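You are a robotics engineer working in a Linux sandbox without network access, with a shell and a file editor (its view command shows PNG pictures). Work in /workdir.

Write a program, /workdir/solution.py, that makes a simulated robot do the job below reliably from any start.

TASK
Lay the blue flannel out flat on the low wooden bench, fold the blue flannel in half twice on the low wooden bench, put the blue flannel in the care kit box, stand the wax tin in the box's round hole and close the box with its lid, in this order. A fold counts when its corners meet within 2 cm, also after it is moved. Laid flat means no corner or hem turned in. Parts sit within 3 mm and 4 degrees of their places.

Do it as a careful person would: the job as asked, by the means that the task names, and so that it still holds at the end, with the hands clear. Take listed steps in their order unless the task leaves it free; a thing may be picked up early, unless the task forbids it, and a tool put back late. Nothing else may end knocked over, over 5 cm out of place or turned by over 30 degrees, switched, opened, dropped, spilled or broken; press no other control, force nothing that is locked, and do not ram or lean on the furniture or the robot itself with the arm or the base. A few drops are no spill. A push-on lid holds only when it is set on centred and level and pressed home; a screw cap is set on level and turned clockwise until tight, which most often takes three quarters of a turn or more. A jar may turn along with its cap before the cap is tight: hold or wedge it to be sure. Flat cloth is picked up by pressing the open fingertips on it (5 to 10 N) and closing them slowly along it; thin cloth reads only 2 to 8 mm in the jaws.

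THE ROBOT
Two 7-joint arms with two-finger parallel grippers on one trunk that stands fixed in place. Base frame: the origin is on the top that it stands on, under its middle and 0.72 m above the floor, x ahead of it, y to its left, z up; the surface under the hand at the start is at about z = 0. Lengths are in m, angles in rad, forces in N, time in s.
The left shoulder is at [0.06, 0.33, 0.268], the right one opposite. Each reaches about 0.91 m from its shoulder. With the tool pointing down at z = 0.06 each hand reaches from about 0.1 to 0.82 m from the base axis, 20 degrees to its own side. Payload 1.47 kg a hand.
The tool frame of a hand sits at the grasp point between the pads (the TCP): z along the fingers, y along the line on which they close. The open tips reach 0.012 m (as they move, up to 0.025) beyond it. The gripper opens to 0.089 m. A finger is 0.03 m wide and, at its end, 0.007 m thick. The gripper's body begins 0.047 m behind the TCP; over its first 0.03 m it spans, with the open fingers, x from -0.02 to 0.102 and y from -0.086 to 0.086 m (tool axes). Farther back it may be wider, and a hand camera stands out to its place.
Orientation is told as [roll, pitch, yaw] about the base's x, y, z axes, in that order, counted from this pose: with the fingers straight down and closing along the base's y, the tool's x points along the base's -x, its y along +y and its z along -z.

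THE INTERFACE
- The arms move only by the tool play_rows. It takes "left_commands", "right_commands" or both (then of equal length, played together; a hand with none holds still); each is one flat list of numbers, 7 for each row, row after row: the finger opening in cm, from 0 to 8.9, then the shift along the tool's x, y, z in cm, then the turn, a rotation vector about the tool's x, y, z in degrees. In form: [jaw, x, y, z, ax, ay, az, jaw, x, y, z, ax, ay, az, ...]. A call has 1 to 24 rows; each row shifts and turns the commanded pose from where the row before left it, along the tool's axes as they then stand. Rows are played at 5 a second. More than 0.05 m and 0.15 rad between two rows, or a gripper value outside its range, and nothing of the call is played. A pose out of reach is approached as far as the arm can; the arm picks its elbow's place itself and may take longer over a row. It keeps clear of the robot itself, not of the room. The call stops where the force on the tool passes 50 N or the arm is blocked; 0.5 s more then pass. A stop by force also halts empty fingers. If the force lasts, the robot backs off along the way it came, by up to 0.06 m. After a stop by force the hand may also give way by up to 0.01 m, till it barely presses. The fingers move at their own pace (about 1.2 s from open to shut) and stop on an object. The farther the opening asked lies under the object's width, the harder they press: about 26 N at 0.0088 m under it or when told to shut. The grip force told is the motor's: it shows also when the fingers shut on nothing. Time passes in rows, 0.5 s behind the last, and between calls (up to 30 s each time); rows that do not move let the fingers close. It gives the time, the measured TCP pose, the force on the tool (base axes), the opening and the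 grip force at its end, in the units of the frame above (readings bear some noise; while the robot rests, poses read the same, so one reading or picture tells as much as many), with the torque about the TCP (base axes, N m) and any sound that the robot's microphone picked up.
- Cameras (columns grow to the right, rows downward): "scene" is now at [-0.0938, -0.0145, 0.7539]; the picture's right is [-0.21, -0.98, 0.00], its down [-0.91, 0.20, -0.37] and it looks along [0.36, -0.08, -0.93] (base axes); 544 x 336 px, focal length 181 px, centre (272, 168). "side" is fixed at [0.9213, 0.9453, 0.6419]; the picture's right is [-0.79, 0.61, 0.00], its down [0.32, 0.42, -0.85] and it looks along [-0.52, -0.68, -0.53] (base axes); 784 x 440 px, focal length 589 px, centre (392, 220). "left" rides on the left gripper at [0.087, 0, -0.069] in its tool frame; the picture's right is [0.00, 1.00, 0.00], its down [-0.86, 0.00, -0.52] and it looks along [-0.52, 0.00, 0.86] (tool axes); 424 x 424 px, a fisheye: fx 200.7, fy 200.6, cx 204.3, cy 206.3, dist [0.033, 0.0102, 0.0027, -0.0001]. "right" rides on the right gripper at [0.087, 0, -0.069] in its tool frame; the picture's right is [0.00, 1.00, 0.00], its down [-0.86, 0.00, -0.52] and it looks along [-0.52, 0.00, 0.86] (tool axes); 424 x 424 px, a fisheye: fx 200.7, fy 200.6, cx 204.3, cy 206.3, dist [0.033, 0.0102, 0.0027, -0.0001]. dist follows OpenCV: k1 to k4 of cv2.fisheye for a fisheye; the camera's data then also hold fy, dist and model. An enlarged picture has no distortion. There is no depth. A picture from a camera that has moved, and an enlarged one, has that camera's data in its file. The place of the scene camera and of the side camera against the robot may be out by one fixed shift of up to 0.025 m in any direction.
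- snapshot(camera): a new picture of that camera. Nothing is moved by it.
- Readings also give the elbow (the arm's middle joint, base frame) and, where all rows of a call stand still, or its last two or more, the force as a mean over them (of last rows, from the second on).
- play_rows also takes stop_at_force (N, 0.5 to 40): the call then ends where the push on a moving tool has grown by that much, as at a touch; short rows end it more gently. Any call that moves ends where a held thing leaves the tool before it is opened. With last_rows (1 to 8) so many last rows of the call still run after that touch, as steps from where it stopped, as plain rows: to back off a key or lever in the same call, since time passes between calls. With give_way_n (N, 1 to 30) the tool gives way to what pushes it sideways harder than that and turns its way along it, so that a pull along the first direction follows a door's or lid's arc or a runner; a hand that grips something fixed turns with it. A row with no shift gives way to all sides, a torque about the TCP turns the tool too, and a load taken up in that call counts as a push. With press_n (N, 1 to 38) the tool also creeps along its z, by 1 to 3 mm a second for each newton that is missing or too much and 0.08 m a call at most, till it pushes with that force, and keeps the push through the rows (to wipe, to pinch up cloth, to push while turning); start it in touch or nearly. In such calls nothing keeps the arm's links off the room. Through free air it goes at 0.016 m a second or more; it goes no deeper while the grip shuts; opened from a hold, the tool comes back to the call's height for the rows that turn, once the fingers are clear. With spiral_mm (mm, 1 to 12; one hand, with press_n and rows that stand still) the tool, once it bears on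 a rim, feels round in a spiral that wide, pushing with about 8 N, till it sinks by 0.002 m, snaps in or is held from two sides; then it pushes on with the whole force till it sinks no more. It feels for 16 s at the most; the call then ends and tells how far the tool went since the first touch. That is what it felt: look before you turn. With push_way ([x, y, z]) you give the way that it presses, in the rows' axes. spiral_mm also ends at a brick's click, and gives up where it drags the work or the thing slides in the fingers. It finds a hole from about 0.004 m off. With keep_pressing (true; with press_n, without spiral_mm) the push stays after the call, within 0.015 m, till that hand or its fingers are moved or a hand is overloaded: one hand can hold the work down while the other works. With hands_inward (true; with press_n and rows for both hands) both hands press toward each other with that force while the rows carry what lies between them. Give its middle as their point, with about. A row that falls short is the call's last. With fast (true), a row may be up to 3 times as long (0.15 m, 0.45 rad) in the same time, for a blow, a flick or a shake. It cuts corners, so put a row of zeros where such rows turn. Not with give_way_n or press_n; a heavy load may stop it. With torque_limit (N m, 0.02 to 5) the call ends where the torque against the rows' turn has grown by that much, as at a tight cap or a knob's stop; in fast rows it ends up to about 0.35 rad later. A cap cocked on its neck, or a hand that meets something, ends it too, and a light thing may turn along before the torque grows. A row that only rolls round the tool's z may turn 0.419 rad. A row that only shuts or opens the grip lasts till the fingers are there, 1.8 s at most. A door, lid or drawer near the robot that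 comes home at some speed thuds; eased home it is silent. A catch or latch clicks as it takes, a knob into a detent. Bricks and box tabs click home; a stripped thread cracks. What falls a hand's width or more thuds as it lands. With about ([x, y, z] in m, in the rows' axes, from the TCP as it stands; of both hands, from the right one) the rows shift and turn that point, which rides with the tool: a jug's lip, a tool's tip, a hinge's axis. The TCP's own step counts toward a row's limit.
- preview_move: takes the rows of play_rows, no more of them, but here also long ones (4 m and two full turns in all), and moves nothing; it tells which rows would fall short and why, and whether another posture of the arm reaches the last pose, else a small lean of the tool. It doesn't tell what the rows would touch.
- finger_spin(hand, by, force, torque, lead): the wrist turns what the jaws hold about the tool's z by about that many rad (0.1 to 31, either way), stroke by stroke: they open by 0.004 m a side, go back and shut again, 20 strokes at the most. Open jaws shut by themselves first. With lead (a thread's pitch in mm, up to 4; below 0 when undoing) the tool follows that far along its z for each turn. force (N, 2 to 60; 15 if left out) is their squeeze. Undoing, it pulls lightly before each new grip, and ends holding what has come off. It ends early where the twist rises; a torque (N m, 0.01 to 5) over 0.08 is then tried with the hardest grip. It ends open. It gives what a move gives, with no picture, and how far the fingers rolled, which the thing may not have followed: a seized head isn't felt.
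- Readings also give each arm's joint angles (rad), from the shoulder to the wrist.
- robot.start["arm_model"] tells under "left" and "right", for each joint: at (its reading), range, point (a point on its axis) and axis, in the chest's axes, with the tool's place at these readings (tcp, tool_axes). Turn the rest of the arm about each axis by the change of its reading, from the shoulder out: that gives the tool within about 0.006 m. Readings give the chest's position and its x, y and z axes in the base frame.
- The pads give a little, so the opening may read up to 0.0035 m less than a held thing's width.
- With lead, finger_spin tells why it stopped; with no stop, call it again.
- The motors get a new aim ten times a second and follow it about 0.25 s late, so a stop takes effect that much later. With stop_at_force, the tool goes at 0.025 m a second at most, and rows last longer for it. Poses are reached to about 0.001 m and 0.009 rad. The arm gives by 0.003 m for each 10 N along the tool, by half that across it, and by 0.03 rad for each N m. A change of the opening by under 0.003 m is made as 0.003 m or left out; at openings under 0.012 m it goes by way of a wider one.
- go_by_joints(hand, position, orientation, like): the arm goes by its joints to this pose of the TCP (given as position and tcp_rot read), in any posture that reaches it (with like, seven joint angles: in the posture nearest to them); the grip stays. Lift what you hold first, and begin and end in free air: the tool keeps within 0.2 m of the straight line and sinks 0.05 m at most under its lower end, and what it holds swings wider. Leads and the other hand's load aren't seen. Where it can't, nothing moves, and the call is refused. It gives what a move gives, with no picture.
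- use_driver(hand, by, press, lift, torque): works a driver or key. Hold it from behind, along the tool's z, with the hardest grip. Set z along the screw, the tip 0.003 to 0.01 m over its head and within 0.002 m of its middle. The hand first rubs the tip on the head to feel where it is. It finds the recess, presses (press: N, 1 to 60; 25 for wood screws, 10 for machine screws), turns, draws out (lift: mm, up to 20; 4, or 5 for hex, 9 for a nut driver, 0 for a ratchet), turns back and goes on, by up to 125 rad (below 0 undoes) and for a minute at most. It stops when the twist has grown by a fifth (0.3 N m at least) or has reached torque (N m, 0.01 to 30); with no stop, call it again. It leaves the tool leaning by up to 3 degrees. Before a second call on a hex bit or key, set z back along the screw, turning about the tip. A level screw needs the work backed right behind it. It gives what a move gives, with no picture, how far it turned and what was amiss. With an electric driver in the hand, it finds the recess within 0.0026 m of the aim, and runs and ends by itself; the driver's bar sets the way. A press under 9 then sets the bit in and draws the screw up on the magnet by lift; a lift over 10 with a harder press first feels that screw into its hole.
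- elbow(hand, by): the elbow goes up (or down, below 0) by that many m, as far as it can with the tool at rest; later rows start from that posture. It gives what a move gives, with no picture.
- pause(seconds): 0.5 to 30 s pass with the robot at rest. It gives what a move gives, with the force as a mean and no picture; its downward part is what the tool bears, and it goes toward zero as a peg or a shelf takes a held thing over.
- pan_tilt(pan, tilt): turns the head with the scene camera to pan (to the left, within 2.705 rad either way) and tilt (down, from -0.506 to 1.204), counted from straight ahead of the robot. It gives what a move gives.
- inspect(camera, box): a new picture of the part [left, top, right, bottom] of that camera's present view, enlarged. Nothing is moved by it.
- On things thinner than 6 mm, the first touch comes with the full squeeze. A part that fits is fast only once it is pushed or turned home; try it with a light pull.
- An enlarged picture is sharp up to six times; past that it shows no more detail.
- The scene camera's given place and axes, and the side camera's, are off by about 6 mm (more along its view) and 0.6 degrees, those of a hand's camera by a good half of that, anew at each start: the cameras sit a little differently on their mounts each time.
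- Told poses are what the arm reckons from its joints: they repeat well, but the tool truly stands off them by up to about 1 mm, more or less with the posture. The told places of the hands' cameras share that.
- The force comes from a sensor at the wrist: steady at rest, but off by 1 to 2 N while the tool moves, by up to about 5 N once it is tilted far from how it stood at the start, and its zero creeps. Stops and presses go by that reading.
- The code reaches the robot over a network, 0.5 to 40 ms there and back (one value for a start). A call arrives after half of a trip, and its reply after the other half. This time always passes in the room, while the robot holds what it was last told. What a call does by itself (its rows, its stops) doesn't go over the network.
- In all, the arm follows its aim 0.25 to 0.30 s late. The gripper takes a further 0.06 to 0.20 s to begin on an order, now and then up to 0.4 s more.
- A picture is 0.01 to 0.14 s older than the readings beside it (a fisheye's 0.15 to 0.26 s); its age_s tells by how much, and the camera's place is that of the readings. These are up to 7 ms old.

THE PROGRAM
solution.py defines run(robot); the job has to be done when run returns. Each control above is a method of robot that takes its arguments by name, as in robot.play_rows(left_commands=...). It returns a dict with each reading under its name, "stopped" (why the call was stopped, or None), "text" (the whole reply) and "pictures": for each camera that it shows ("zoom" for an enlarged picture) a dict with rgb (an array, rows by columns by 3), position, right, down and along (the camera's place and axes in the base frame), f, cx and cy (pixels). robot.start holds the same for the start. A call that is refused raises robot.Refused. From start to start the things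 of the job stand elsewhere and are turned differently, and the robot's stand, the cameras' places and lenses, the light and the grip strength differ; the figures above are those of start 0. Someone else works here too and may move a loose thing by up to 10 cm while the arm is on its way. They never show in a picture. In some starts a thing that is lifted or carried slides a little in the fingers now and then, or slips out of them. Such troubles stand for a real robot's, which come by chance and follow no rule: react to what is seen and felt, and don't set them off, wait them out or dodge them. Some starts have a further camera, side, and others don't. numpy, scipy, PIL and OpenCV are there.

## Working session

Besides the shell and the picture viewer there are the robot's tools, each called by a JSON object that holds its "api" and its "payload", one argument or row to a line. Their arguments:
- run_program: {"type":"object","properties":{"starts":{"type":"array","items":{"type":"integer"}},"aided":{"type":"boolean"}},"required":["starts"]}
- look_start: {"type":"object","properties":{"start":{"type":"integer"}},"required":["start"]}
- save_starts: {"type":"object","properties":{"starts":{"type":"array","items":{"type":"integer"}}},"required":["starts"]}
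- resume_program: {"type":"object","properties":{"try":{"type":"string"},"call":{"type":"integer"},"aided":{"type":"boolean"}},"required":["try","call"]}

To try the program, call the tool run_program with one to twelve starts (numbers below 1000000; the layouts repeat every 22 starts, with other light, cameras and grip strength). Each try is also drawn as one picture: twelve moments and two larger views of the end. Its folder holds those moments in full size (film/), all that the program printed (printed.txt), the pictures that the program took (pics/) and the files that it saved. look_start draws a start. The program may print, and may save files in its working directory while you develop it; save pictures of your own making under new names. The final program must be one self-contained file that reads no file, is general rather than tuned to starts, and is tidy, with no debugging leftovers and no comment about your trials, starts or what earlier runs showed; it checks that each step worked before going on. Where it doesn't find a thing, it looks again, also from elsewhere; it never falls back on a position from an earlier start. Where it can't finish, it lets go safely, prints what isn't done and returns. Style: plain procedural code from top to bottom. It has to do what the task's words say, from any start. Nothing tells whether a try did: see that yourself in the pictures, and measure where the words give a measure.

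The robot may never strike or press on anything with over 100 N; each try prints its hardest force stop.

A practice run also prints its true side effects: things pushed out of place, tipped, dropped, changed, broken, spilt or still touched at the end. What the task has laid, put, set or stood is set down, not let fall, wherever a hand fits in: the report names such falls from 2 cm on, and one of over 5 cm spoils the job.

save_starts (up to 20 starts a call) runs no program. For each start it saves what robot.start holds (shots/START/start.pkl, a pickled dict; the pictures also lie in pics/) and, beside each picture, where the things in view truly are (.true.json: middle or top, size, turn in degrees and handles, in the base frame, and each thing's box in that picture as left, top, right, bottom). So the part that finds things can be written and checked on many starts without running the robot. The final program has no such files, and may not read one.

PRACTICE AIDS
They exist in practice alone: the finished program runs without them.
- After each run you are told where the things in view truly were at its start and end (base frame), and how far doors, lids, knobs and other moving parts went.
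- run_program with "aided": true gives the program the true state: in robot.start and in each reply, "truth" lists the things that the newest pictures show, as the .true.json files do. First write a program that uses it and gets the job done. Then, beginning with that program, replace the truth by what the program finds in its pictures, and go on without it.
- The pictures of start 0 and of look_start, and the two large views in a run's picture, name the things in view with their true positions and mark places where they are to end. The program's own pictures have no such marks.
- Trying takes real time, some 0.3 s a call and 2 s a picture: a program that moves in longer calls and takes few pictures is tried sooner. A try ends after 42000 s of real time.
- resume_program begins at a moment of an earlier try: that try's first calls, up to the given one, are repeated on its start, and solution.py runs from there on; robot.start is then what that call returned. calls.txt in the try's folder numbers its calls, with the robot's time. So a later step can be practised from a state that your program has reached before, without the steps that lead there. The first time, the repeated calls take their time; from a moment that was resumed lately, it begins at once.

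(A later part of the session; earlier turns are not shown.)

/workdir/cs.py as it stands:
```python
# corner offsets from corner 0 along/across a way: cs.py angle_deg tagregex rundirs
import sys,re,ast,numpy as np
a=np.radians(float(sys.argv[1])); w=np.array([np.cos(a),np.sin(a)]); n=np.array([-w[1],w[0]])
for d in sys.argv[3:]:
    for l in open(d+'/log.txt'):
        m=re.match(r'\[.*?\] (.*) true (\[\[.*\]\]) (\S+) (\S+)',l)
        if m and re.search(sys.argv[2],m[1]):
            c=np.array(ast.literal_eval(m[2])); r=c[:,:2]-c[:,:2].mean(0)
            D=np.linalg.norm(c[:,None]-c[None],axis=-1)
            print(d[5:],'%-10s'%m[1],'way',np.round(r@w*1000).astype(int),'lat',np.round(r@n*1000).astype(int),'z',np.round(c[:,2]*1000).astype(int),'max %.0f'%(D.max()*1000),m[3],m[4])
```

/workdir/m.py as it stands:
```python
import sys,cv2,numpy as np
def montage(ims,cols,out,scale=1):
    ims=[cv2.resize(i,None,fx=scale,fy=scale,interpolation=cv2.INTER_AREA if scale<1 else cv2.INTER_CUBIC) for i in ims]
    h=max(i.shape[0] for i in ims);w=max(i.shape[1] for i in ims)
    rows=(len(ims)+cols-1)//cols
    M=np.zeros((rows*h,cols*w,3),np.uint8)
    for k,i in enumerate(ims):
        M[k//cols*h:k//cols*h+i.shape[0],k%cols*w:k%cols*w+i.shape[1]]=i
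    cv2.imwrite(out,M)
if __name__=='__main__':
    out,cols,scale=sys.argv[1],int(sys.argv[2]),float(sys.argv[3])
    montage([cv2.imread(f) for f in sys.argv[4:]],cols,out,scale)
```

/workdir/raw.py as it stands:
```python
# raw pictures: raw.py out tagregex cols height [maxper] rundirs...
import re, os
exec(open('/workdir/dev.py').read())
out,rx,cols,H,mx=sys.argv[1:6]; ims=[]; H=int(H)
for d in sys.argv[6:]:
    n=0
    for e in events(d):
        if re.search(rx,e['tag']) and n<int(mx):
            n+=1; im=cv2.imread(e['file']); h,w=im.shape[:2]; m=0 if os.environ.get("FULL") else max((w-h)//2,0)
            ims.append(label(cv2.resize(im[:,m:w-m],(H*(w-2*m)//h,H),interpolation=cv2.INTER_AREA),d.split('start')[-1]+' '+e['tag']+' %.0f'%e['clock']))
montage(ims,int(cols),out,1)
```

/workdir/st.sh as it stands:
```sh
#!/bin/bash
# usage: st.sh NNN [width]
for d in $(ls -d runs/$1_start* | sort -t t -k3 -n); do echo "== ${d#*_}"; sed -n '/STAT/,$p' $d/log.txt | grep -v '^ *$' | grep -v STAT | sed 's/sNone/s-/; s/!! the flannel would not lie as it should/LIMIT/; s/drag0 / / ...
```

```bash
cd /workdir && ./st.sh 032 | head -150
```

```text
== start0
 26s s- a0.29 [ 60 109] o0.28 z56: (l2* r3) l7.0 r2.6 span258 
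 86s s- a0.98 [280 284 286 291] o0.96 z14: diag400 lx:36/r1:36 
 109s s- a0.94 [280 280 286 286] o0.93 z12: diag392 l2:42/r0:36 
 129s s- a0.92 [280 281 282 291] o0.91 z12: diag377 l3:8/r1:58 
 151s s- a0.95 [288 289 289 290] o0.93 z10: diag399 l2:36/r0:36 
 172s s- a0.90 [281 283 288 289] o0.90 z15: (l2* rx)drag40 l2.9 !! no second corner can be taken 
 250s s- a0.89 [248 282 287 287] o0.89 z25: diag386 l1:50/r3:50 
 270s s- a0.93 [281 282 285 286] o0.92 z11: diag403 l2:32/r0:32 
 290s s- a0.90 [279 282 288 289] o0.90 z16: diag371 lx:42/r3:64 LIMIT @305
 l50.9 held x2.1 z-13.0 s1.00/1.06 touch-0.4 top37.3 tin off0.4 @348
 @348
== start1
 29s s- a0.30 [102 116] o0.29 z60: (l2* r3)drag20 l2.9 r2.6 span270 
 93s s- a0.97 [276 284 290 292] o0.98 z15: diag400 l1:36/r3:36 
 114s s- a0.96 [281 285 288 291] o0.93 z10: diag397 l2:38/r0:38 
 134s s- a0.90 [280 280 286 291] o0.89 z15: diag372 lx:14/r3:64 
 155s s- a0.93 [280 283 287 291] o0.92 z10: diag399 l2:36/r0:36 
 175s s- a0.89 [280 280 284 290] o0.88 z15: (l1* r0) l5.1 r3.2 span258 
 240s s- a0.95 [274 277 288 297] o0.93 z14: diag385 lx:36/r3:50 
 262s s- a0.87 [273 274 276 279] o0.85 z19: diag400 l2:0/r0:36 
 286s s- a0.95 [285 287 288 293] o0.92 z17: diag396 l1:6/r3:38 LIMIT @303
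 l51.8 held x-0.4 z-13.0 s1.10/1.01 touch9.3 spiral-0.9 top36.4 tin off1.5 @357
 @357
== start2
 29s s- a0.28 [ 89 100] o0.28 z64: (l2* r3) l2.1 r2.4 span264 
 95s s- a0.92 [246 284 289 293] o0.91 z29: diag385 l1:50/rx:50 
 116s s- a0.95 [282 285 287 291] o0.93 z11: diag404 l2:32/r0:32 
 136s s- a0.92 [280 286 288 289] o0.91 z12: diag386 l1:26/r3:50 
 158s s- a0.90 [283 284 284 290] o0.89 z8: diag380 l2:56/r0:56 
 178s s- a0.90 [280 286 289 290] o0.89 z9: (l1* r0) l2.8 r2.8 span280 
 250s s- a0.98 [282 285 289 296] o0.97 z14: diag397 l1:38/r3:38 
 270s s- a0.87 [270 276 284 284] o0.86 z19: diag404 l2:0/r0:32 
 292s s- a0.94 [285 286 289 294] o0.92 z17: diag394 l1:10/r3:40 LIMIT @309
 l52.2 !! stopped in row 5 (left hand): the held thing left the tool;  l52.2 held x0.7 z-13.0 s1.11/1.04 touch8.6 spiral2.3 !! tin @382
 @382
== start3
 28s s- a0.30 [ 97 108] o0.29 z58: (l2* r3)drag77 l1.9 (lx* rx) r6.0 span285 
 120s s- a0.38 [  9 201 206 242] o0.37 z37: (lx r0*)drag140 r2.4 !! no second corner can be taken 
 196s s- a0.39 [  9 216 218 254] o0.39 z35: (lx* r0) l3.6 r3.2 span250 
 264s s- a0.47 [ 12 274 277 283] o0.47 z27: shake l3.6 
 291s s- a0.43 [ 36 131 143 196] o0.42 z36: (l1 r2*) r6.5 l8.4 (l3 rx*) l3.2 span238 LIMIT @383
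 l51.2 held x13.4 z-15.0 s1.23/1.07 !! the tin has slid in the fingers l52.0 held x1.8 z-13.0 s1.07/1.06 touch8.5 spiral2.0 !! tin @446
 @446
== start4
 26s s- a0.30 [101 109] o0.30 z57: (l2* r3)drag39 l2.3 r2.9 span275 
 91s s- a0.97 [276 286 286 293] o0.97 z13: diag396 l1:38/r3:38 
 112s s- a0.95 [278 287 288 290] o0.94 z11: diag392 l2:44/r0:44 
 133s s- a0.91 [275 282 284 291] o0.89 z12: diag374 l1:6/r3:62 
 158s s- a0.93 [284 286 287 288] o0.93 z7: diag393 l2:42/r0:42 
 180s s- a0.92 [286 286 289 290] o0.92 z8: (l1* r0) l2.9 r2.9 span264 
 247s s- a0.97 [283 285 291 297] o0.95 z11: diag404 l1:32/r3:32 
 268s s- a0.92 [278 282 282 290] o0.91 z12: diag403 l2:6/r0:32 
 290s s- a0.96 [286 289 291 295] o0.94 z10: diag400 l1:36/r3:36 LIMIT @307
 l51.9 held x2.5 z-15.0 s0.71/0.83 touch7.3 spiral-2.6 top36.5 tin off2.1 @360
 @360
== start5
 33s s- a0.28 [ 76 111] o0.28 z54: (l2* r3) l2.6 r2.9 span264 
 96s s- a0.97 [277 287 288 289] o0.96 z13: diag396 l1:38/r3:38 
 118s s- a0.94 [277 282 287 292] o0.94 z10: diag394 l2:40/r0:40 
 137s s- a0.88 [272 282 282 290] o0.87 z11: diag369 l1:0/r3:66 
 158s s0 a1.01 [291 295 297 298] o0.99 z8: way-54 turn-7 tip0.35 tq-0.16/-0.03 tq0.01/0.04 l2.6/r2.6 sym-131,-131,127,131 l2.6/r2.6 
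 193s s1 a0.52 [1 2] o0.52 z9: hem l open80 way-2 turn-38 tip0.55 tq-0.31/0.14 tq-0.18/0.06 l78.7/r69.1 sym150,-141,-141,149 !! the fingers got a poor bite 
 242s s1 a0.50 [2 2] o0.50 z14: hem l open50 way-1 turn-38 tip0.55 tq-0.01/0.16 tq-0.07/0.14 l9.9/r3.8 sym124,-131,-126,123 !! the fingers got a poor bite 
 282s s1 a0.50 [3 5] o0.50 z14: hem l open65 way-0 turn-38 tip0.55 tq-0.14/0.15 tq-0.05/0.13 l6.4/r9.0 sym115,-120,-116,112 !! the fingers got a poor bite 
 330s s- a0.50 [3 6] o0.50 z17: (lx* rx) l2.9 r3.5 span264 LIMIT @391
 l51.2 held x-0.7 z-13.0 s1.10/1.02 touch-0.1 top36.5 tin off0.7 @465
 @465
== start6
 32s s- a0.35 [ 89 111] o0.35 z52: (l2* rx)drag185 l10.0 
 60s s- a0.35 [ 90 110] o0.35 z51: (l2* rx)drag184 l9.5 
 90s s- a0.35 [ 90 110] o0.35 z50: (l2* rx)drag187 l4.7 (lx* r3) r2.7 span250 
 171s s- a0.87 [224 281 288 293] o0.85 z24: shake l3.5 
 198s s- a0.45 [ 57 172 183 217] o0.46 z25: (lx r0*)drag12 r3.2 !! no second corner can be taken 
 277s s- a0.44 [ 58 166 177 212] o0.45 z24: (lx rx*)drag29 r3.2 !! no second corner can be taken LIMIT @328
 l51.5 !! stopped in row 5 (left hand): the held thing left the tool;  l51.5 held x2.1 z-15.0 s1.00/1.08 touch-0.8 !! tin @392
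 @392
== start7
 31s s- a0.29 [ 73 106] o0.28 z55: (l2* r3) l2.3 r2.3 span258 
 97s s- a0.89 [223 289 289 294] o0.87 z27: diag383 l1:52/r3:52 
 117s s- a0.94 [269 271 290 290] o0.92 z19: diag400 l2:34/r0:34 
 139s s- a0.91 [271 288 289 290] o0.90 z14: diag374 l1:2/r3:62 
 160s s- a0.96 [287 290 291 291] o0.94 z8: diag403 l2:32/r0:32 
 182s s- a0.91 [279 287 287 289] o0.89 z14: (l1* r0) l2.0 r2.6 span270 
 246s s0 a0.98 [286 286 288 297] o0.95 z11: diag407 l1:28/r3:28 
 268s s- a0.93 [281 281 284 292] o0.90 z12: diag400 l2:36/r0:36 
 290s s- a0.90 [281 281 288 292] o0.89 z13: diag377 l1:42/r3:58 LIMIT @307
 l51.5 held x11.7 z-13.0 s1.27/1.14 !! the tin has slid in the fingers l50.5 held x3.2 z-13.0 s1.08/1.11 touch0.2 !! tin @364
 @364
== start8
 31s s- a0.33 [ 95 110] o0.33 z54: (l2* rx)drag176 l2.7 (lx* r3) r2.7 span258 
 110s s0 a0.98 [278 282 286 293] o0.96 z16: diag404 l1:32/rx:32 
 131s s- a0.96 [284 287 288 289] o0.94 z11: diag389 l2:46/r0:46 
 150s s- a0.92 [281 284 285 286] o0.92 z12: diag386 l1:48/r3:48 
 172s s- a0.88 [271 272 284 287] o0.86 z18: diag412 l2:24/r0:24 
 195s s- a0.90 [270 287 287 292] o0.89 z16: (lx r0*)drag95 r7.2 (l1 rx*) l2.7 span264 
 279s s- a0.96 [267 292 293 294] o0.94 z16: diag402 l1:34/r3:34 
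 301s s- a0.93 [275 286 286 288] o0.92 z11: diag390 l2:6/r0:46 LIMIT @318
 l0.0 !! the fingers missed l50.4 held x10.2 z-13.0 s1.18/1.03 !! the tin has slid in the fingers !! tin @380
 @380
== start9
 32s s- a0.30 [ 95 109] o0.30 z62: (l2* r3) l2.0 r2.9 span275 
 96s s- a0.96 [276 283 286 289] o0.95 z17: diag394 l1:40/r3:32 !! the left hand fell short refused !! the left hand was stopped on its way: the left hand fell short refused !! the left hand was stopped on its way: the left hand fe
 refused !! the left hand was stopped on its way: the left hand fell short refused !! the left hand was stopped on its way: the left hand fell short !! tin @306
 @306
 refused
== start10
 28s s- a0.32 [ 96 108] o0.32 z53: (l2 r3*) r2.4 l2.7 span250 
 92s s- a0.79 [195 273 287 293] o0.79 z38: (l1* r0) l2.7 r6.0 span270 
 150s s- a0.98 [282 283 288 289] o0.97 z13: diag407 l1:22/rx:28 
 172s s- a0.93 [278 281 284 285] o0.93 z12: diag392 l2:42/r0:42 
 194s s- a0.86 [254 279 287 288] o0.86 z17: diag365 l1:40/r3:70 
 215s s- a0.73 [241 260 267 277] o0.74 z26: (lx r0*)drag50 r3.2 (l1 rx*) l6.8 span280 LIMIT @301
 l51.6 held x0.0 z-13.0 s0.99/1.01 touch6.7 spiral-3.8 top36.1 tin off1.9 @360
 @360
== start11
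 29s s- a0.30 [ 78 107] o0.30 z55: (l2* r3)drag17 l2.5 r2.5 span258 
 84s s- a0.93 [267 285 286 293] o0.94 z24: diag392 l1:26/r3:42 
 105s s- a0.93 [285 286 289 290] o0.92 z9: diag379 l2:56/r0:26 
 124s s- a0.91 [281 285 289 290] o0.91 z15: diag384 l1:52/r3:52 !! stopped in row 1 (right hand): the arm was blocked (hand on something outside);  refused !! the left hand was stopped on its way: the left hand fell short refused 
 refused !! the left hand was stopped on its way: the left hand fell short refused !! the left hand was stopped on its way: the left hand fell short !! tin @306
 @306
 refused
```

```bash
cd /workdir && ls runs/024_start18 runs/027_start18; for r in 020 021 022 023 024 025 026 027; do echo == $r; cat runs/${r}_start18/printed.txt | cut -c1-400 | head -5; done; ls; cat folderr.py | head -30
```

```text
runs/024_start18:
calls.txt
events.pkl
film
film.png
log.txt
moves.txt
pics
printed.txt
solution.py

runs/027_start18:
calls.txt
events.pkl
film
film.png
log.txt
moves.txt
pics
printed.txt
solution.py
== 020
fold1[  5   9 292 296 298 302] o0.52 z14
 l3.7 r4.7 fold2[ 2  5  5 25 28 29] o0.27 z28
 l9.9 boxed[  2 131 133 140 218 219] o0.39 z55
 real 741
== 021
fold1[  5   9 292 296 298 302] o0.52 z14
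 l4.3 r4.3 fold2[ 4  9 13 24 26 34] o0.27 z24
 l10.9 10.5 8.4 8.4 8.4 the left hand fell short real 920
== 022
fold1[  5   9 292 296 298 302] o0.52 z14
 l3.7 r4.7 fold2[ 7 10 11 11 14 16] o0.27 z20
 l4.7 4.0 4.0 4.0 4.0 4.0 boxed[ 11  28  35 190 190 192] o0.27 z60
 real 885
== 023
fold1[  5   9 292 296 298 302] o0.52 z14
 the hands have no room to fold real 19
== 024
fold1[  5   9 292 296 298 302] o0.52 z14
 l3.7 r4.3 fold2[ 4  4  8 18 20 21] o0.27 z27
 l6.5 4.0 4.0 4.0 4.0 4.0 boxed[2 3 5 6 7 7] o0.26 z20
 real 723
== 025
fold1[  5   9 292 296 298 302] o0.52 z14
 l3.7 r2.8 r3.1 r7.1 fold2[18 22 28 40 50 67] o0.29 z28
 real 1017
== 026
fold1[  5   9 292 296 298 302] o0.52 z14
 l2.8 r2.5 fold2[ 29  69  72  98 123 152] o0.36 z26
 real 593
== 027
fold1[  5   9 292 296 298 302] o0.52 z14
 l4.7/r9.9 fold2[ 2  5  7 19 20 21] o0.26 z26
 l2.5 2.5 2.5 2.5 2.5 2.5 boxed[ 4  7 17 18 18 18] o0.28 z32
 real 756
build.py
cfeat.py
cfit.py
corners028.pkl
cornerset.py
cpair.py
cs.py
curl.py
cview.py
dev.py
ed.py
flatf.py
folderr.py
foldf.py
geo.py
gripv.py
heapv.py
inhand.py
lab.sh
lay.py
lidh.py
m.py
mock.py
ov.py
pairf.py
phase.py
pics
raw.py
runs
seq.py
shots
solution.py
src
src_027
src_028
src_029
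st.sh
start0
strokez.py
t_fold.py
tinf.py
tipf.py
tipg.py
tools_ov.py
tops.py
v
zoomg.py
# signed errors of first folds: folderr.py 028
exec(open('/workdir/dev.py').read())
import re,ast
for d in sorted(glob.glob(f'runs/{sys.argv[1]}_start*'),key=lambda d:int(d.split('start')[1])):
    flat=None
    for l in open(d+'/log.txt'):
        m=re.search(r'seen (\w+) true (\[\[.*\]\])',l)
        if not m: continue
        oc=np.array(ast.literal_eval(m[2]))
        if flat is not None:
            pairs=min(([(0,1),(3,2)],[(0,3),(1,2)]),key=lambda ps:sum(np.linalg.norm(oc[a]-oc[b]) for a,b in ps))
            if max(np.linalg.norm(oc[a]-oc[b]) for a,b in pairs)<.05:
                if sum(oc[a,2]-oc[b,2] for a,b in pairs)<0: pairs=[(b,a) for a,b in pairs]
                along=unit(oc[pairs[0][0],:2]-oc[pairs[1][0],:2]); n=left_of(along)
                ev=[e for e in events(d) if abs(e['clock']-float(l[1:7]))<.3 and etruth(e,'blue flannel')]
                c=np.array(etruth(ev[-1],'blue flannel')['centre'][:2]); n*=np.sign(n@(oc[:,:2].mean(0)-c))
                print(d[9:],l[1:7],'top beyond bottom',[round(1000*(oc[a,:2]-oc[b,:2])@n) for a,b in pairs],'outward',[round(s*1000*(oc[a,:2]-oc[b,:2])@along) for s,(a,b) in zip((1,-1),pairs)],'z',[(int(oc[a,2]*1000),int(oc[b,2]*1000)) for a,b in pairs],'flat z',(flat[:,2]*1000).astype(int))
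        flat=oc if m[1]=='0' else None
```

```bash
cd /workdir && ./st.sh 029 | cut -c1-260 | grep -v "^ *@" | head -120
```

```text
== start0
 26s s- a0.29 [ 60 109] o0.28 z56: (l2* r3)drag32 l3.2 r2.9 span275 
 91s s- a0.85 [226 257 286 291] o0.83 z27: hem233 
 112s s- a0.92 [248 277 287 295] o0.91 z15: hem276 
 132s s- a0.96 [256 290 295 295] o0.95 z18: hem262 
 155s s- a0.99 [285 288 294 297] o0.98 z10: hem287 
 176s s0 a1.01 [290 291 293 296] o1.00 z8: way-63 turn-22 tip0.35 l2.9/r2.9 l2.9/r2.9 
 214s s1 a0.52 [ 7 16] o0.51 z11: way4 turn-22 tip0.55 tq0.08/-0.10 tq-0.05/0.08 sym123,-120,-126,112 l11.2/r9.6 l11.2 r9.9 l11.2/r9.9 LIMIT
== start1
 31s s- a0.30 [102 116] o0.29 z60: (l2* r3)drag32 l2.9 r2.9 span264 
 102s s- a0.90 [234 247 283 286] o0.89 z10: hem263 
 122s s- a0.90 [229 253 283 291] o0.89 z10: hem262 
 142s s- a0.91 [235 253 282 295] o0.90 z12: hem265 
 162s s- a0.91 [234 253 283 295] o0.90 z12: hem265 
 185s s- a0.90 [236 248 282 288] o0.89 z9: hem265 
 205s s- a0.91 [228 254 281 294] o0.89 z6: (lx r0*)drag10 r2.9 (l1 rx*) l2.9 span280 LIMIT
== start2
 31s s- a0.28 [ 89 100] o0.28 z64: (l2 r3*)drag8 r2.8 l2.1 span238 
 101s s- a0.70 [191 234 256 260] o0.68 z45: (l1* r0) l2.8 r1.8 (l1* r0) r2.8 span220 
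 188s s- a0.83 [226 251 283 288] o0.81 z35: (l2* rx)drag36 l2.8 !! no second corner can be taken LIMIT
== start3
 29s s- a0.30 [ 97 108] o0.29 z58: (l2* r3)drag83 l3.2 (lx* r3) r2.9 span220 
 110s s- a0.61 [195 218 218 238] o0.58 z42: (l0* r3) l0.0 
 142s s- a0.61 [194 212 219 239] o0.59 z40: (l0* r3) l2.4 r3.6 span220 
 206s s- a0.53 [154 161 248 259] o0.51 z46: shake l2.9 
 235s s- a0.35 [71 84] o0.34 z37: (l0 r1*) r2.9 l2.9 span280 LIMIT
== start4
 27s s- a0.30 [101 109] o0.30 z57: (l2* r3)drag54 l2.9 (l2* r3) r2.9 span275 
 106s s- a0.98 [284 286 286 295] o0.97 z11: hem283 !! stopped in row 2 (left hand): the arm was blocked (arm near the robot's body);  
 149s s- a0.99 [282 290 291 293] o0.98 z8: hem284 
 169s s- a0.99 [289 290 293 297] o0.99 z10: hem287 
 189s s0 a0.99 [287 294 295 296] o0.99 z7: way-55 turn-22 tip0.35 l2.9/r2.9 l2.9/r2.9 
 224s s1 a0.52 [ 4 15] o0.52 z14: way-3 turn-38 tip0.55 tq-0.15/0.09 tq-0.05/-0.04 sym124,-119,-125,121 l9.9/r9.3 l9.9 r5.5 l9.3/r3.5 LIMIT
== start5
 27s s- a0.28 [ 76 111] o0.28 z54: (l2* r3)drag33 l2.9 r2.9 span264 
 100s s- a0.97 [274 286 288 291] o0.97 z15: hem273 
 119s s- a0.96 [279 284 284 291] o0.95 z15: hem294 
 141s s- a0.97 [265 289 291 294] o0.96 z15: hem276 
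 161s s- a0.93 [265 267 291 293] o0.92 z20: hem261 
 182s s- a0.96 [256 283 290 294] o0.96 z15: hem285 
 200s s- a0.97 [259 281 290 295] o0.97 z15: (lx* r3) l6.4 refused !! the right hand was stopped on its way: the right hand fell short LIMIT
== start6
 29s s- a0.35 [ 89 111] o0.35 z52: (l2* rx)drag190 l3.5 (lx* r3) r2.7 span264 
 112s s- a0.91 [244 288 289 294] o0.90 z24: hem245 
 132s s0 a1.00 [291 292 293 295] o0.99 z8: hem292 
 151s s0 a1.00 [288 292 297 297] o0.99 z6: way-51 turn0 tip0.35 l2.7/r2.7 l2.7/r2.7 
 186s s1 a0.52 [7 8] o0.51 z10: way-6 turn-45 tip0.55 tq-0.10/0.05 tq-0.02/-0.01 sym122,-122,-125,118 l10.7/r6.5 l9.5 l2.7/r4.7 
 226s s- a0.31 [81] o0.30 z30: (l3* r0)drag101 l3.2 (lx* r0) r6.7 span238 LIMIT
== start7
 30s s- a0.28 [ 73 106] o0.28 z55: (l2* r3)drag30 l3.3 r5.9 span258 
 99s s- a0.77 [217 254 265 288] o0.76 z29: (l1* r0) l2.6 r2.3 span275 
 161s s- a0.92 [235 277 284 288] o0.89 z20: hem269 
 182s s- a0.91 [234 271 280 291] o0.89 z15: (l2* r3) l2.6 r2.6 span275 
 251s s- a0.91 [229 254 282 294] o0.90 z17: hem258 LIMIT
== start8
 31s s- a0.33 [ 95 110] o0.33 z54: (l2* rx)drag180 l2.7 (lx* r3) r3.2 span275 
 114s s- a0.93 [247 271 276 290] o0.91 z16: hem263 !! the left hand fell short 
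 152s s- a0.96 [255 277 284 293] o0.95 z15: hem285 
 174s s- a0.98 [258 280 295 298] o0.96 z21: hem263 !! the left hand fell short 
 209s s- a0.98 [256 275 290 296] o0.97 z15: (l1* r0) l2.7 r2.7 span270 LIMIT
== start9
 26s s- a0.30 [ 95 109] o0.30 z62: (l2* r3) l0.0 
 62s s- a0.28 [ 93 108] o0.30 z57: (l2* r3) l8.7 r2.3 slip !! the left hand fell short !! the left hand was stopped on its way: stopped (right hand): the held thing left the tool; 
== start10
 27s s- a0.32 [ 96 108] o0.32 z53: (l2 r3*) r2.7 l2.0 span264 
 109s s- a0.85 [215 265 272 292] o0.83 z26: (l1* r0) l2.4 r2.7 span270 
 169s s- a0.90 [235 244 279 285] o0.88 z8: hem257 
 188s s- a0.89 [226 256 279 281] o0.89 z11: hem260 
 207s s- a0.89 [230 249 281 290] o0.89 z8: hem262 
 225s s- a0.86 [231 249 280 282] o0.88 z8: hem262 
 244s s- a0.74 [221 248 286 291] o0.77 z6: (l2* r3) l2.7 r2.7 span270 LIMIT
== start11
 32s s- a0.30 [ 78 107] o0.30 z55: (l2* r3)drag21 l2.5 r2.5 span264 
 96s s- a0.98 [280 286 289 292] o0.97 z10: hem280 
 116s s0 a1.00 [289 294 296 296] o1.00 z9: hem297 
 134s s- a1.00 [289 293 295 295] o1.00 z9: hem294 
 152s s- a1.00 [287 294 294 295] o0.99 z9: hem293 
 170s s- a1.00 [287 294 294 296] o1.00 z9: hem293 
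 189s s- a1.00 [288 291 294 295] o0.99 z9: (l1* rx)drag256 l7.3 (lx* r0) r2.5 span270 LIMIT
```

```bash
cd /workdir; cat dev.py st.sh seq.py zoomg.py
```

```text
import glob,json,sys,pickle,os,time
from m import montage
for _f in ('head','vis','clothvis','motion','rigid','plan'):
    if os.path.exists(f'/workdir/src/{_f}.py'): exec(open(f'/workdir/src/{_f}.py').read())
np.set_printoptions(precision=4,suppress=True,linewidth=170)
def log(*a): print(*a)
def loadpic(f,camera=None):
    p=json.load(open(f.replace('.png','.json')))
    for k in('position','right','down','along'):p[k]=np.array(p[k])
    p['rgb']=cv2.imread(f)[...,::-1].copy()
    p['camera']=camera or f.split('_')[-1][:-4]
    return p
def load(i):
    s=pickle.load(open(f'/workdir/shots/{i}/start.pkl','rb'));th={}
    for f in glob.glob(f'/workdir/shots/{i}/pics/*.true.json'):
        for t in json.load(open(f))['things']: th[t['name']]=t
    for k,p in s['pictures'].items(): p['camera']=k
    return s,th
def events(d):
    ev=pickle.load(open(glob.glob(d+'/**/events.pkl',recursive=True)[0],'rb'))
    fs=[f for f in sorted(glob.glob(d+'/pics/*.png')) if not os.path.basename(f).startswith('000_')]
    fs=fs[-len(ev):] if len(fs)>len(ev) else fs
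    for e,f in zip(ev,fs): e['file']=f
    return ev
def evpic(e):
    MOUNT.update(e['mount']); return loadpic(e['file'],e['camera'])
def etruth(e,name):
    for t in e['truth'] or []:
        if t['name']==name: return t
def disp(im): return np.ascontiguousarray(np.clip(im,0,255).astype(np.uint8)[::-1,::-1,::-1])
def dpx(c,half,P,cell=0.001): return (int(round((c[1]+half-P[1])/cell-.5)),int(round((c[0]+half-P[0])/cell-.5)))
def label(im,t):
    im=np.ascontiguousarray(im); cv2.putText(im,t,(3,16),0,.55,(0,0,0),3); cv2.putText(im,t,(3,16),0,.55,(255,255,255),1); return im
#!/bin/bash
# usage: st.sh NNN [width]
for d in $(ls -d runs/$1_start* | sort -t t -k3 -n); do echo "== ${d#*_}"; sed -n '/STAT/,$p' $d/log.txt | grep -v '^ *$' | grep -v STAT | sed 's/sNone/s-/; s/!! the flannel would not lie as it should/LIMIT/; s/drag0 / /g; s/pair//g' | cut -c1-${2:-230}; done
"""seq.py rundir t0 t1 tagregex cols height : montage of pictures in a time window"""
exec(open('/workdir/dev.py').read())
import re
ims=[]
for spec in sys.argv[4:]:
    d,t0,t1=spec.split(':'); d='runs/'+d.replace('_','_start')
    for e in events(d):
        if float(t0)<=e['clock']<=float(t1) and re.fullmatch(sys.argv[1],e['tag']):
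            im=cv2.imread(e['file']); H=int(sys.argv[3])
            if e['camera']=='side' and im.shape[1]>im.shape[0]*1.4: c=(im.shape[1]-int(im.shape[0]*1.4))//2; im=im[:,c:im.shape[1]-c]
            im=cv2.resize(im,(int(im.shape[1]*H/im.shape[0]),H),interpolation=cv2.INTER_AREA); ims.append(label(im,'%s %.0f %s'%(d[14:],e['clock'],e['tag'])))
n=int(sys.argv[2]); rows=[np.hstack(ims[k:k+n]) for k in range(0,len(ims),n)]; W=max(r.shape[1] for r in rows)
cv2.imwrite('/tmp/a.png',np.vstack([np.pad(r,((0,0),(0,W-r.shape[1]),(0,0))) for r in rows])); print(len(ims))
exec(open('/workdir/dev.py').read())
ims=[]
for spec in sys.argv[2:]:
    d,t0,t1=spec.split(':'); d='runs/'+d.replace('_','_start')
    for e in events(d):
        if float(t0)<=e['clock']<=float(t1) and e['tag']=='gathered':
            im=cv2.imread(e['file']); 
            if e['cx']>150 and im.shape[0]==424 and 'zoom' not in e['file']: im=im[205:345,140:280]
            im=cv2.resize(im,(450,450),interpolation=cv2.INTER_CUBIC); im=(255*(im/255.)**0.55).astype(np.uint8)
            ims.append(label(im,'%s %.0f %s'%(d[14:],e['clock'],e['camera'])))
montage(ims,int(sys.argv[1]),'/tmp/a.png',1)
```

```bash
cd /workdir && python3 seq.py "f2 pinched|f2 top|f2 landed|fold pinched|fold top|fold landed" 3 300 024_18:0:1000 027_18:0:1000 022_18:0:1000; for r in 020 021 022 024 027; do grep -h "fold2 true\|fold2.*true\|second" runs/${r}_start18/log.txt | cut -c1-300; done
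```

```text
9
[ 231.6     6] second [0.3715 0.1555] [0.4211 0.0137] [0.944 0.33 ]
[ 268.9   451] fold2 true [[0.316, -0.024, 0.004], [0.341, -0.022, 0.001], [0.313, -0.021, 0.001], [0.312, -0.021, 0.003]] 0.27 0.028
[ 231.6     5] second [0.3715 0.1555] [0.4211 0.0137] [0.9439 0.3301]
[ 275.8   610] fold2 true [[0.329, -0.016, 0.003], [0.352, -0.01, 0.001], [0.318, -0.01, 0.001], [0.326, -0.014, 0.004]] 0.27 0.024
    into_box(view, second, way)
[ 231.6     6] second [0.3715 0.1555] [0.4211 0.0137] [-0.944  -0.3301]
[ 272.5   556] fold2 true [[0.48, 0.035, 0.001], [0.479, 0.032, 0.01], [0.49, 0.039, 0.005], [0.487, 0.044, 0.002]] 0.27 0.02
[ 231.6     7] second [0.3715 0.1555] [0.4211 0.0137] [0.944 0.33 ]
[ 269.3   433] fold2 true [[0.344, -0.011, 0.006], [0.361, -0.01, 0.001], [0.34, -0.007, 0.001], [0.341, -0.01, 0.004]] 0.27 0.027
[ 231.6     7] second [0.3715 0.1555] [0.4211 0.0137] [0.9439 0.3301]
[ 262.5   364] fold2 true [[0.36, -0.008, 0.005], [0.378, -0.002, 0.001], [0.357, -0.003, 0.001], [0.358, -0.004, 0.003]] 0.26 0.026
```

View /tmp/a.png

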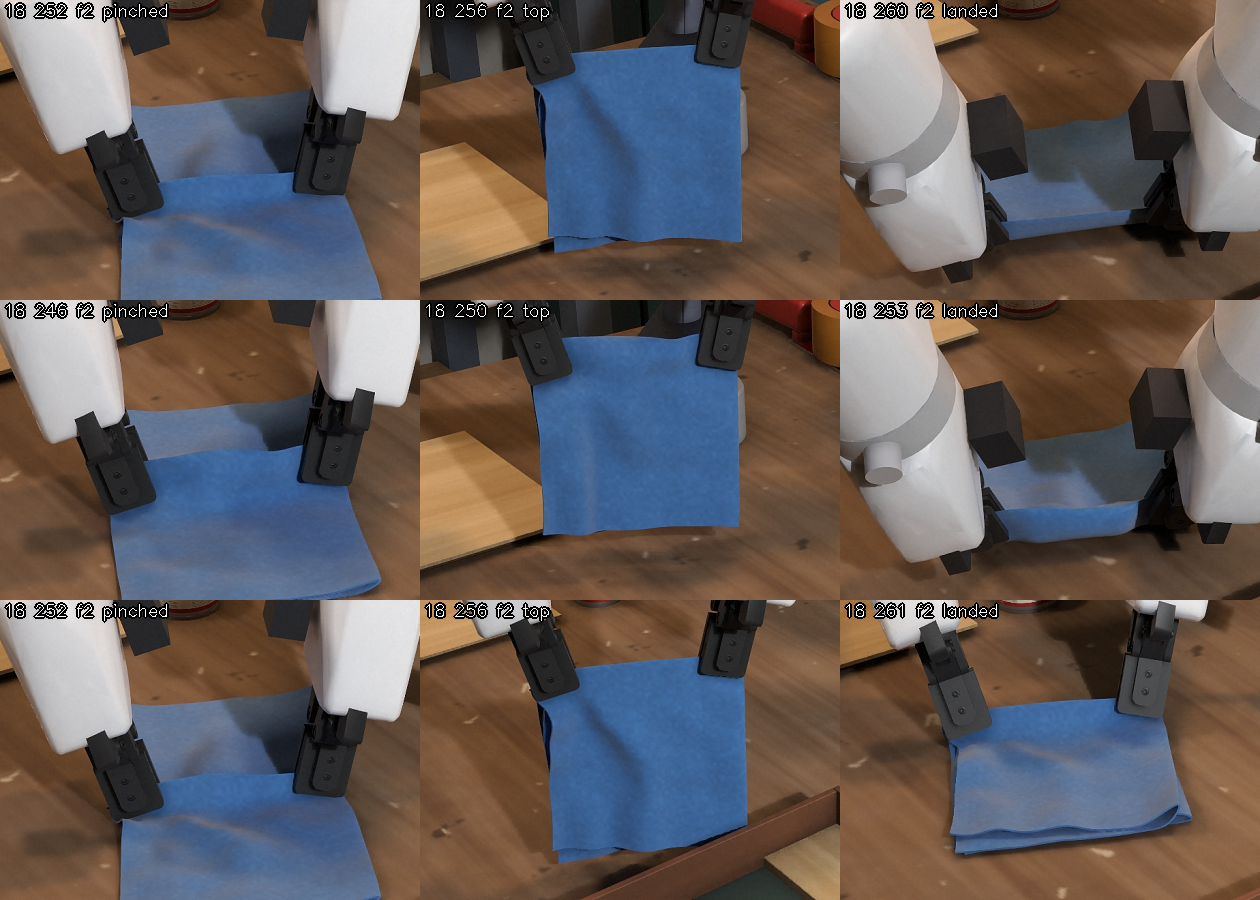

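```bash
cd /workdir && for r in 009 010 011 012 013 014 015 016 017 018 019 025 026; do echo "== $r"; cat runs/${r}_start18/printed.txt | cut -c1-200 | head -6; grep -A1 "^def fold_second" runs/${r}_start18/solution.py | tail -1 | cut -c1-220;  grep "V.update" runs/${r}_start18/solution.py | tail -1 | cut -c1-200; done; cat lab.sh; ls /tmp/bash_jobs.* | head -3
```

```text
== 009
Traceback (most recent call last):
  File "solution.py", line 1455, in run
    """Folds the doubled flannel. The hands lean outward, so that the pads' outer corners bear on the crease and on the lower hem."""
== 010
l2.8/r2.8 fold1[  5   9 292 296 298 302] o0.52 z14
 l4.0/r2.5 fold2[ 9 25 44 50 68 73] o0.30 z29
 l4.0 boxed[13 32 39 48 71 80] o0.29 z34
 real 937
    """Folds the doubled flannel. The hands lean outward, so that the pads' outer corners bear on the crease and on the lower hem."""
    V.update({"f1press": 7, "f2press": 7, "bias1": 0.0057, "bias2": 0.0025, "crease in": 0.004, "hem in": 0.001, "open2": 0.045, "lean2": 0.22, "inside": 0.035, "lean3": 0.07, "end": 0.045, "press3": 
== 011
fold1[  5   9 292 296 298 302] o0.52 z14
 bared[  5   9 288 291 293 297] o0.51 z12
 l3.7/r5.9 fold2[ 5 12 13 16 18 18] o0.27 z23
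 l4.0 boxed[ 4 13 17 27 38 42] o0.27 z34
 real 952
    """Folds the doubled flannel. The hands lean outward, so that the pads' outer corners bear on the crease and on the lower hem."""
        V.update({"stroke at": 0.02, "stroke": 0.014, "hem in": -0.001, "lean2": 0.25, "inside": 0.042})
== 012
l3.7 boxed[ 4  8 12 28 32 34] o0.25 z37
 real 650
    """Folds the doubled flannel. The hands lean outward, so that the pads' outer corners bear on the crease and on the lower hem."""
        V.update({})
== 013
l3.7 boxed[10 20 20 22 24 26] o0.26 z35
 real 286
    """Folds the doubled flannel. The hands lean outward, so that the pads' outer corners bear on the crease and on the lower hem."""
        V.update({"shift":0.03})
== 014
l4.0 boxed[ 9 13 13 17 26 28] o0.24 z45
 real 249
    """Folds the doubled flannel. The hands lean outward, so that the pads' outer corners bear on the crease and on the lower hem."""
        V.update({"mode":"diamond","inside":0.045,"hang3":0.19,"end":0.075,"lay":((0.26,0.235,0),(0.175,0.185,0),(0.03,0.03,0),(0,0.015,0))})
== 015
l2.5 boxed[ 69 123 131 163 197 226] o0.30 z64
 real 352
    """Folds the doubled flannel. The hands lean outward, so that the pads' outer corners bear on the crease and on the lower hem."""
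        V.update({"mode":"flute"})
== 016
flattened[ 6 11 13 16 18 18] o0.27 z17
 l3.7 boxed[10 13 17 17 19 19] o0.25 z32
 done[ 9 12 17 18 19 19] o0.26 z32
 real 557
    """Folds the doubled flannel. The hands lean outward, so that the pads' outer corners bear on the crease and on the lower hem."""
        V.update({"shift":0.03,"end":0.04,"lay":((0.175,0.17,0),(0.125,0.135,0),(0.03,0.03,0),(0,0.015,0))})
== 017
l4.3 boxed[11 11 51 53 56 58] o0.29 z36
 done[10 12 50 52 56 58] o0.29 z36
 real 377
    """Folds the doubled flannel. The hands lean outward, so that the pads' outer corners bear on the crease and on the lower hem."""
        V.update({"before":False,"mode":"diamond","inside":0.045,"hang3":0.19,"end":0.055,"lay":((0.25,0.225,0),(0.175,0.175,0),(0.03,0.03,0),(0,0.015,0))})
== 018
fold1[  5   9 292 296 298 302] o0.52 z14
 l3.7/r2.8 fold2[ 5 21 49 54 64 69] o0.29 z29
 real 297
    """Folds the doubled flannel. The hands lean outward, so that the pads' outer corners bear on the crease and on the lower hem."""
            V.update(iron=0.02, rise=0.025)
== 019
fold1[  5   9 292 296 298 302] o0.52 z14
 bared[  5   8 289 292 294 298] o0.51 z12
 l4.0/r2.8 fold2[ 6 11 55 58 61 64] o0.30 z29
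 real 436
    """Folds the doubled flannel. The hands lean outward, so that the pads' outer corners bear on the crease and on the lower hem."""
            V.update(iron=0.02, rise=0.025)
== 025
fold1[  5   9 292 296 298 302] o0.52 z14
 l3.7 r2.8 r3.1 r7.1 fold2[18 22 28 40 50 67] o0.29 z28
 real 1017
    """Folds the doubled flannel. The hands lean outward, so that the pads' outer corners bear on the crease and on the lower hem."""
            V.update(iron=0.02, rise=0.025)
== 026
fold1[  5   9 292 296 298 302] o0.52 z14
 l2.8 r2.5 fold2[ 29  69  72  98 123 152] o0.36 z26
 real 593
    """Folds the doubled flannel. The hands lean outward, so that the pads' outer corners bear on the crease and on the lower hem."""
            V.update(iron=0.02, rise=0.025)
#!/bin/bash
# montage of the newest run
N=$(ls -d runs/* | tail -${2:-1}); python3 raw.py /tmp/a.png "${1:-bared zoom|fold2 zoom|boxed zoom|f2|scoop|box$}" ${3:-5} ${4:-320} 20 $N; python3 cs.py 19 "fold2|f2 |scoop" $N; python3 cs.py 45 "box" $N; date
1d8c54850081
```

```bash
cd /workdir && cat phase.py; python3 phase.py 028 029 032 2>&1 | cut -c1-200; python3 zoomg.py 4 032_5:150:330 029_0:200:260 029_4:200:260
```

```text
exec(open('/workdir/dev.py').read())
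import re,ast
for n in sys.argv[1:]:
  for d in sorted(glob.glob(f'runs/{n}_start*'),key=lambda d:int(d.split('start')[1])):
    txt=open(d+'/log.txt').read(); seen=None
    for m in re.finditer(r'\[ *([\d.]+) +\d+\] (seen (\w+) true (\[\[.*\]\])|fold paths \{.left.: array\(\[\[([^\]]*)\][\s\S]*?.right.: array\(\[\[([^\]]*)\]|bite (left|right) \[([^\]]*)\].* w ([\d.]+))',txt):
        if m[3]: seen=(m[3],np.array(ast.literal_eval(m[4]))); G=None
        elif m[5]: G={'left':np.array(ast.literal_eval(m[5])),'right':np.array(ast.literal_eval(m[6]))}; done=set()
        elif G and m[7] not in done:
            h=m[7]; done.add(h); p=np.array(m[8].split(),float); g=G[h]; oc=seen[1][:,:2]; c=left_of(heading(g[3]))
            mids=[((oc[k]+oc[(k+1)%4])/2,k) for k in range(4) if np.linalg.norm(oc[k]-oc[(k+1)%4])>.2]
            mids=[(q,k) for q,k in mids if np.linalg.norm(q-g[:2])<.04]
            if mids: print(d[5:].replace('start',''),m[1],'fold',int(seen[0])+1,h[0],'w%.1f'%(1000*float(m[9])),'open%.0f'%(g[6]*1000),'cmd-true',['%.1f'%(1000*(g[:2]-q)@c) for q,k in mids],'meas-cmd %.1f'%(1000*(p[:2]-g[:2])@c),'inside',['%.1f'%(1000*abs((g[:2]-q)@heading(g[3]))) for q,k in mids])
028_0 155.3 fold 1 l w2.9 open45 cmd-true ['5.7'] meas-cmd 1.0 inside ['14.4']
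028_0 155.3 fold 1 r w2.9 open45 cmd-true ['1.5'] meas-cmd -0.8 inside ['2.5']
028_0 192.7 fold 2 l w3.2 open80 cmd-true ['1.8', '13.2'] meas-cmd -3.5 inside ['11.0', '1.5']
028_1 147.8 fold 1 l w2.9 open45 cmd-true ['0.8'] meas-cmd 0.9 inside ['13.9']
028_1 147.8 fold 1 r w2.9 open45 cmd-true ['0.8'] meas-cmd -1.0 inside ['3.6']
028_4 165.0 fold 1 l w2.9 open45 cmd-true ['0.1'] meas-cmd 0.9 inside ['12.0']
028_4 165.0 fold 1 r w2.9 open45 cmd-true ['-0.2'] meas-cmd -0.7 inside ['8.8']
028_5 183.1 fold 1 l w2.9 open45 cmd-true ['-3.0'] meas-cmd 2.1 inside ['11.2']
028_5 183.1 fold 1 r w2.9 open45 cmd-true ['-0.9'] meas-cmd -0.1 inside ['8.6']
028_6 317.9 fold 1 l w2.7 open45 cmd-true ['3.7'] meas-cmd 1.4 inside ['12.9']
028_6 317.9 fold 1 r w2.7 open45 cmd-true ['1.9'] meas-cmd 0.2 inside ['9.5']
028_6 355.3 fold 2 l w4.5 open80 cmd-true ['2.2', '-2.2'] meas-cmd -1.9 inside ['7.4', '15.4']
028_7 262.8 fold 1 l w2.6 open45 cmd-true ['0.1'] meas-cmd 1.4 inside ['12.4']
028_7 262.8 fold 1 r w2.6 open45 cmd-true ['-1.0'] meas-cmd -1.5 inside ['1.5']
028_7 295.4 fold 2 l w10.9 open80 cmd-true ['0.8', '-9.6'] meas-cmd -1.4 inside ['8.6', '11.3']
028_10 184.5 fold 1 l w2.7 open45 cmd-true ['-0.6'] meas-cmd -1.7 inside ['13.3']
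028_10 184.5 fold 1 r w2.7 open45 cmd-true ['-0.4'] meas-cmd 0.3 inside ['9.8']
028_11 148.3 fold 1 l w2.5 open45 cmd-true ['4.9'] meas-cmd 1.2 inside ['14.0']
028_11 148.3 fold 1 r w2.7 open45 cmd-true ['0.1'] meas-cmd -0.5 inside ['8.1']
028_11 386.5 fold 1 l w2.7 open45 cmd-true ['-3.9'] meas-cmd -0.7 inside ['13.6']
028_11 386.5 fold 1 r w2.7 open45 cmd-true ['-0.9'] meas-cmd -1.1 inside ['9.2']
029_0 196.4 fold 1 l w2.9 open45 cmd-true ['4.2'] meas-cmd 1.7 inside ['14.8']
029_0 196.4 fold 1 r w2.9 open45 cmd-true ['4.0'] meas-cmd -1.3 inside ['7.2']
029_0 235.0 fold 2 l w11.2 open80 cmd-true ['2.6', '-6.5'] meas-cmd -0.5 inside ['16.0', '17.5']
029_4 207.6 fold 1 l w2.9 open45 cmd-true ['1.1'] meas-cmd 1.1 inside ['12.1']
029_4 207.6 fold 1 r w2.9 open45 cmd-true ['1.8'] meas-cmd -0.7 inside ['10.3']
029_4 243.7 fold 2 l w9.9 open80 cmd-true ['3.6', '-2.0'] meas-cmd -0.2 inside ['8.0', '15.1']
029_6 169.8 fold 1 l w2.7 open45 cmd-true ['5.2'] meas-cmd 0.8 inside ['13.0']
029_6 169.8 fold 1 r w2.7 open45 cmd-true ['0.3'] meas-cmd -0.5 inside ['9.1']
029_6 205.8 fold 2 l w10.7 open80 cmd-true ['1.3', '-1.8'] meas-cmd 0.1 inside ['12.6', '17.2']
032_5 174.8 fold 1 l w2.6 open45 cmd-true ['-1.9'] meas-cmd 1.3 inside ['11.4']
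032_5 174.8 fold 1 r w2.6 open45 cmd-true ['-0.6'] meas-cmd -0.2 inside ['11.5']
032_5 210.0 fold 2 l w78.7 open80 cmd-true ['0.5', '-0.3'] meas-cmd -0.1 inside ['11.5', '12.7']
032_5 258.6 fold 2 l w9.9 open50 cmd-true ['-0.7', '-1.1'] meas-cmd 0.3 inside ['16.3', '16.0']
032_5 305.6 fold 2 l w6.4 open65 cmd-true ['-2.0', '-0.8'] meas-cmd 0.2 inside ['13.3', '14.2']
```

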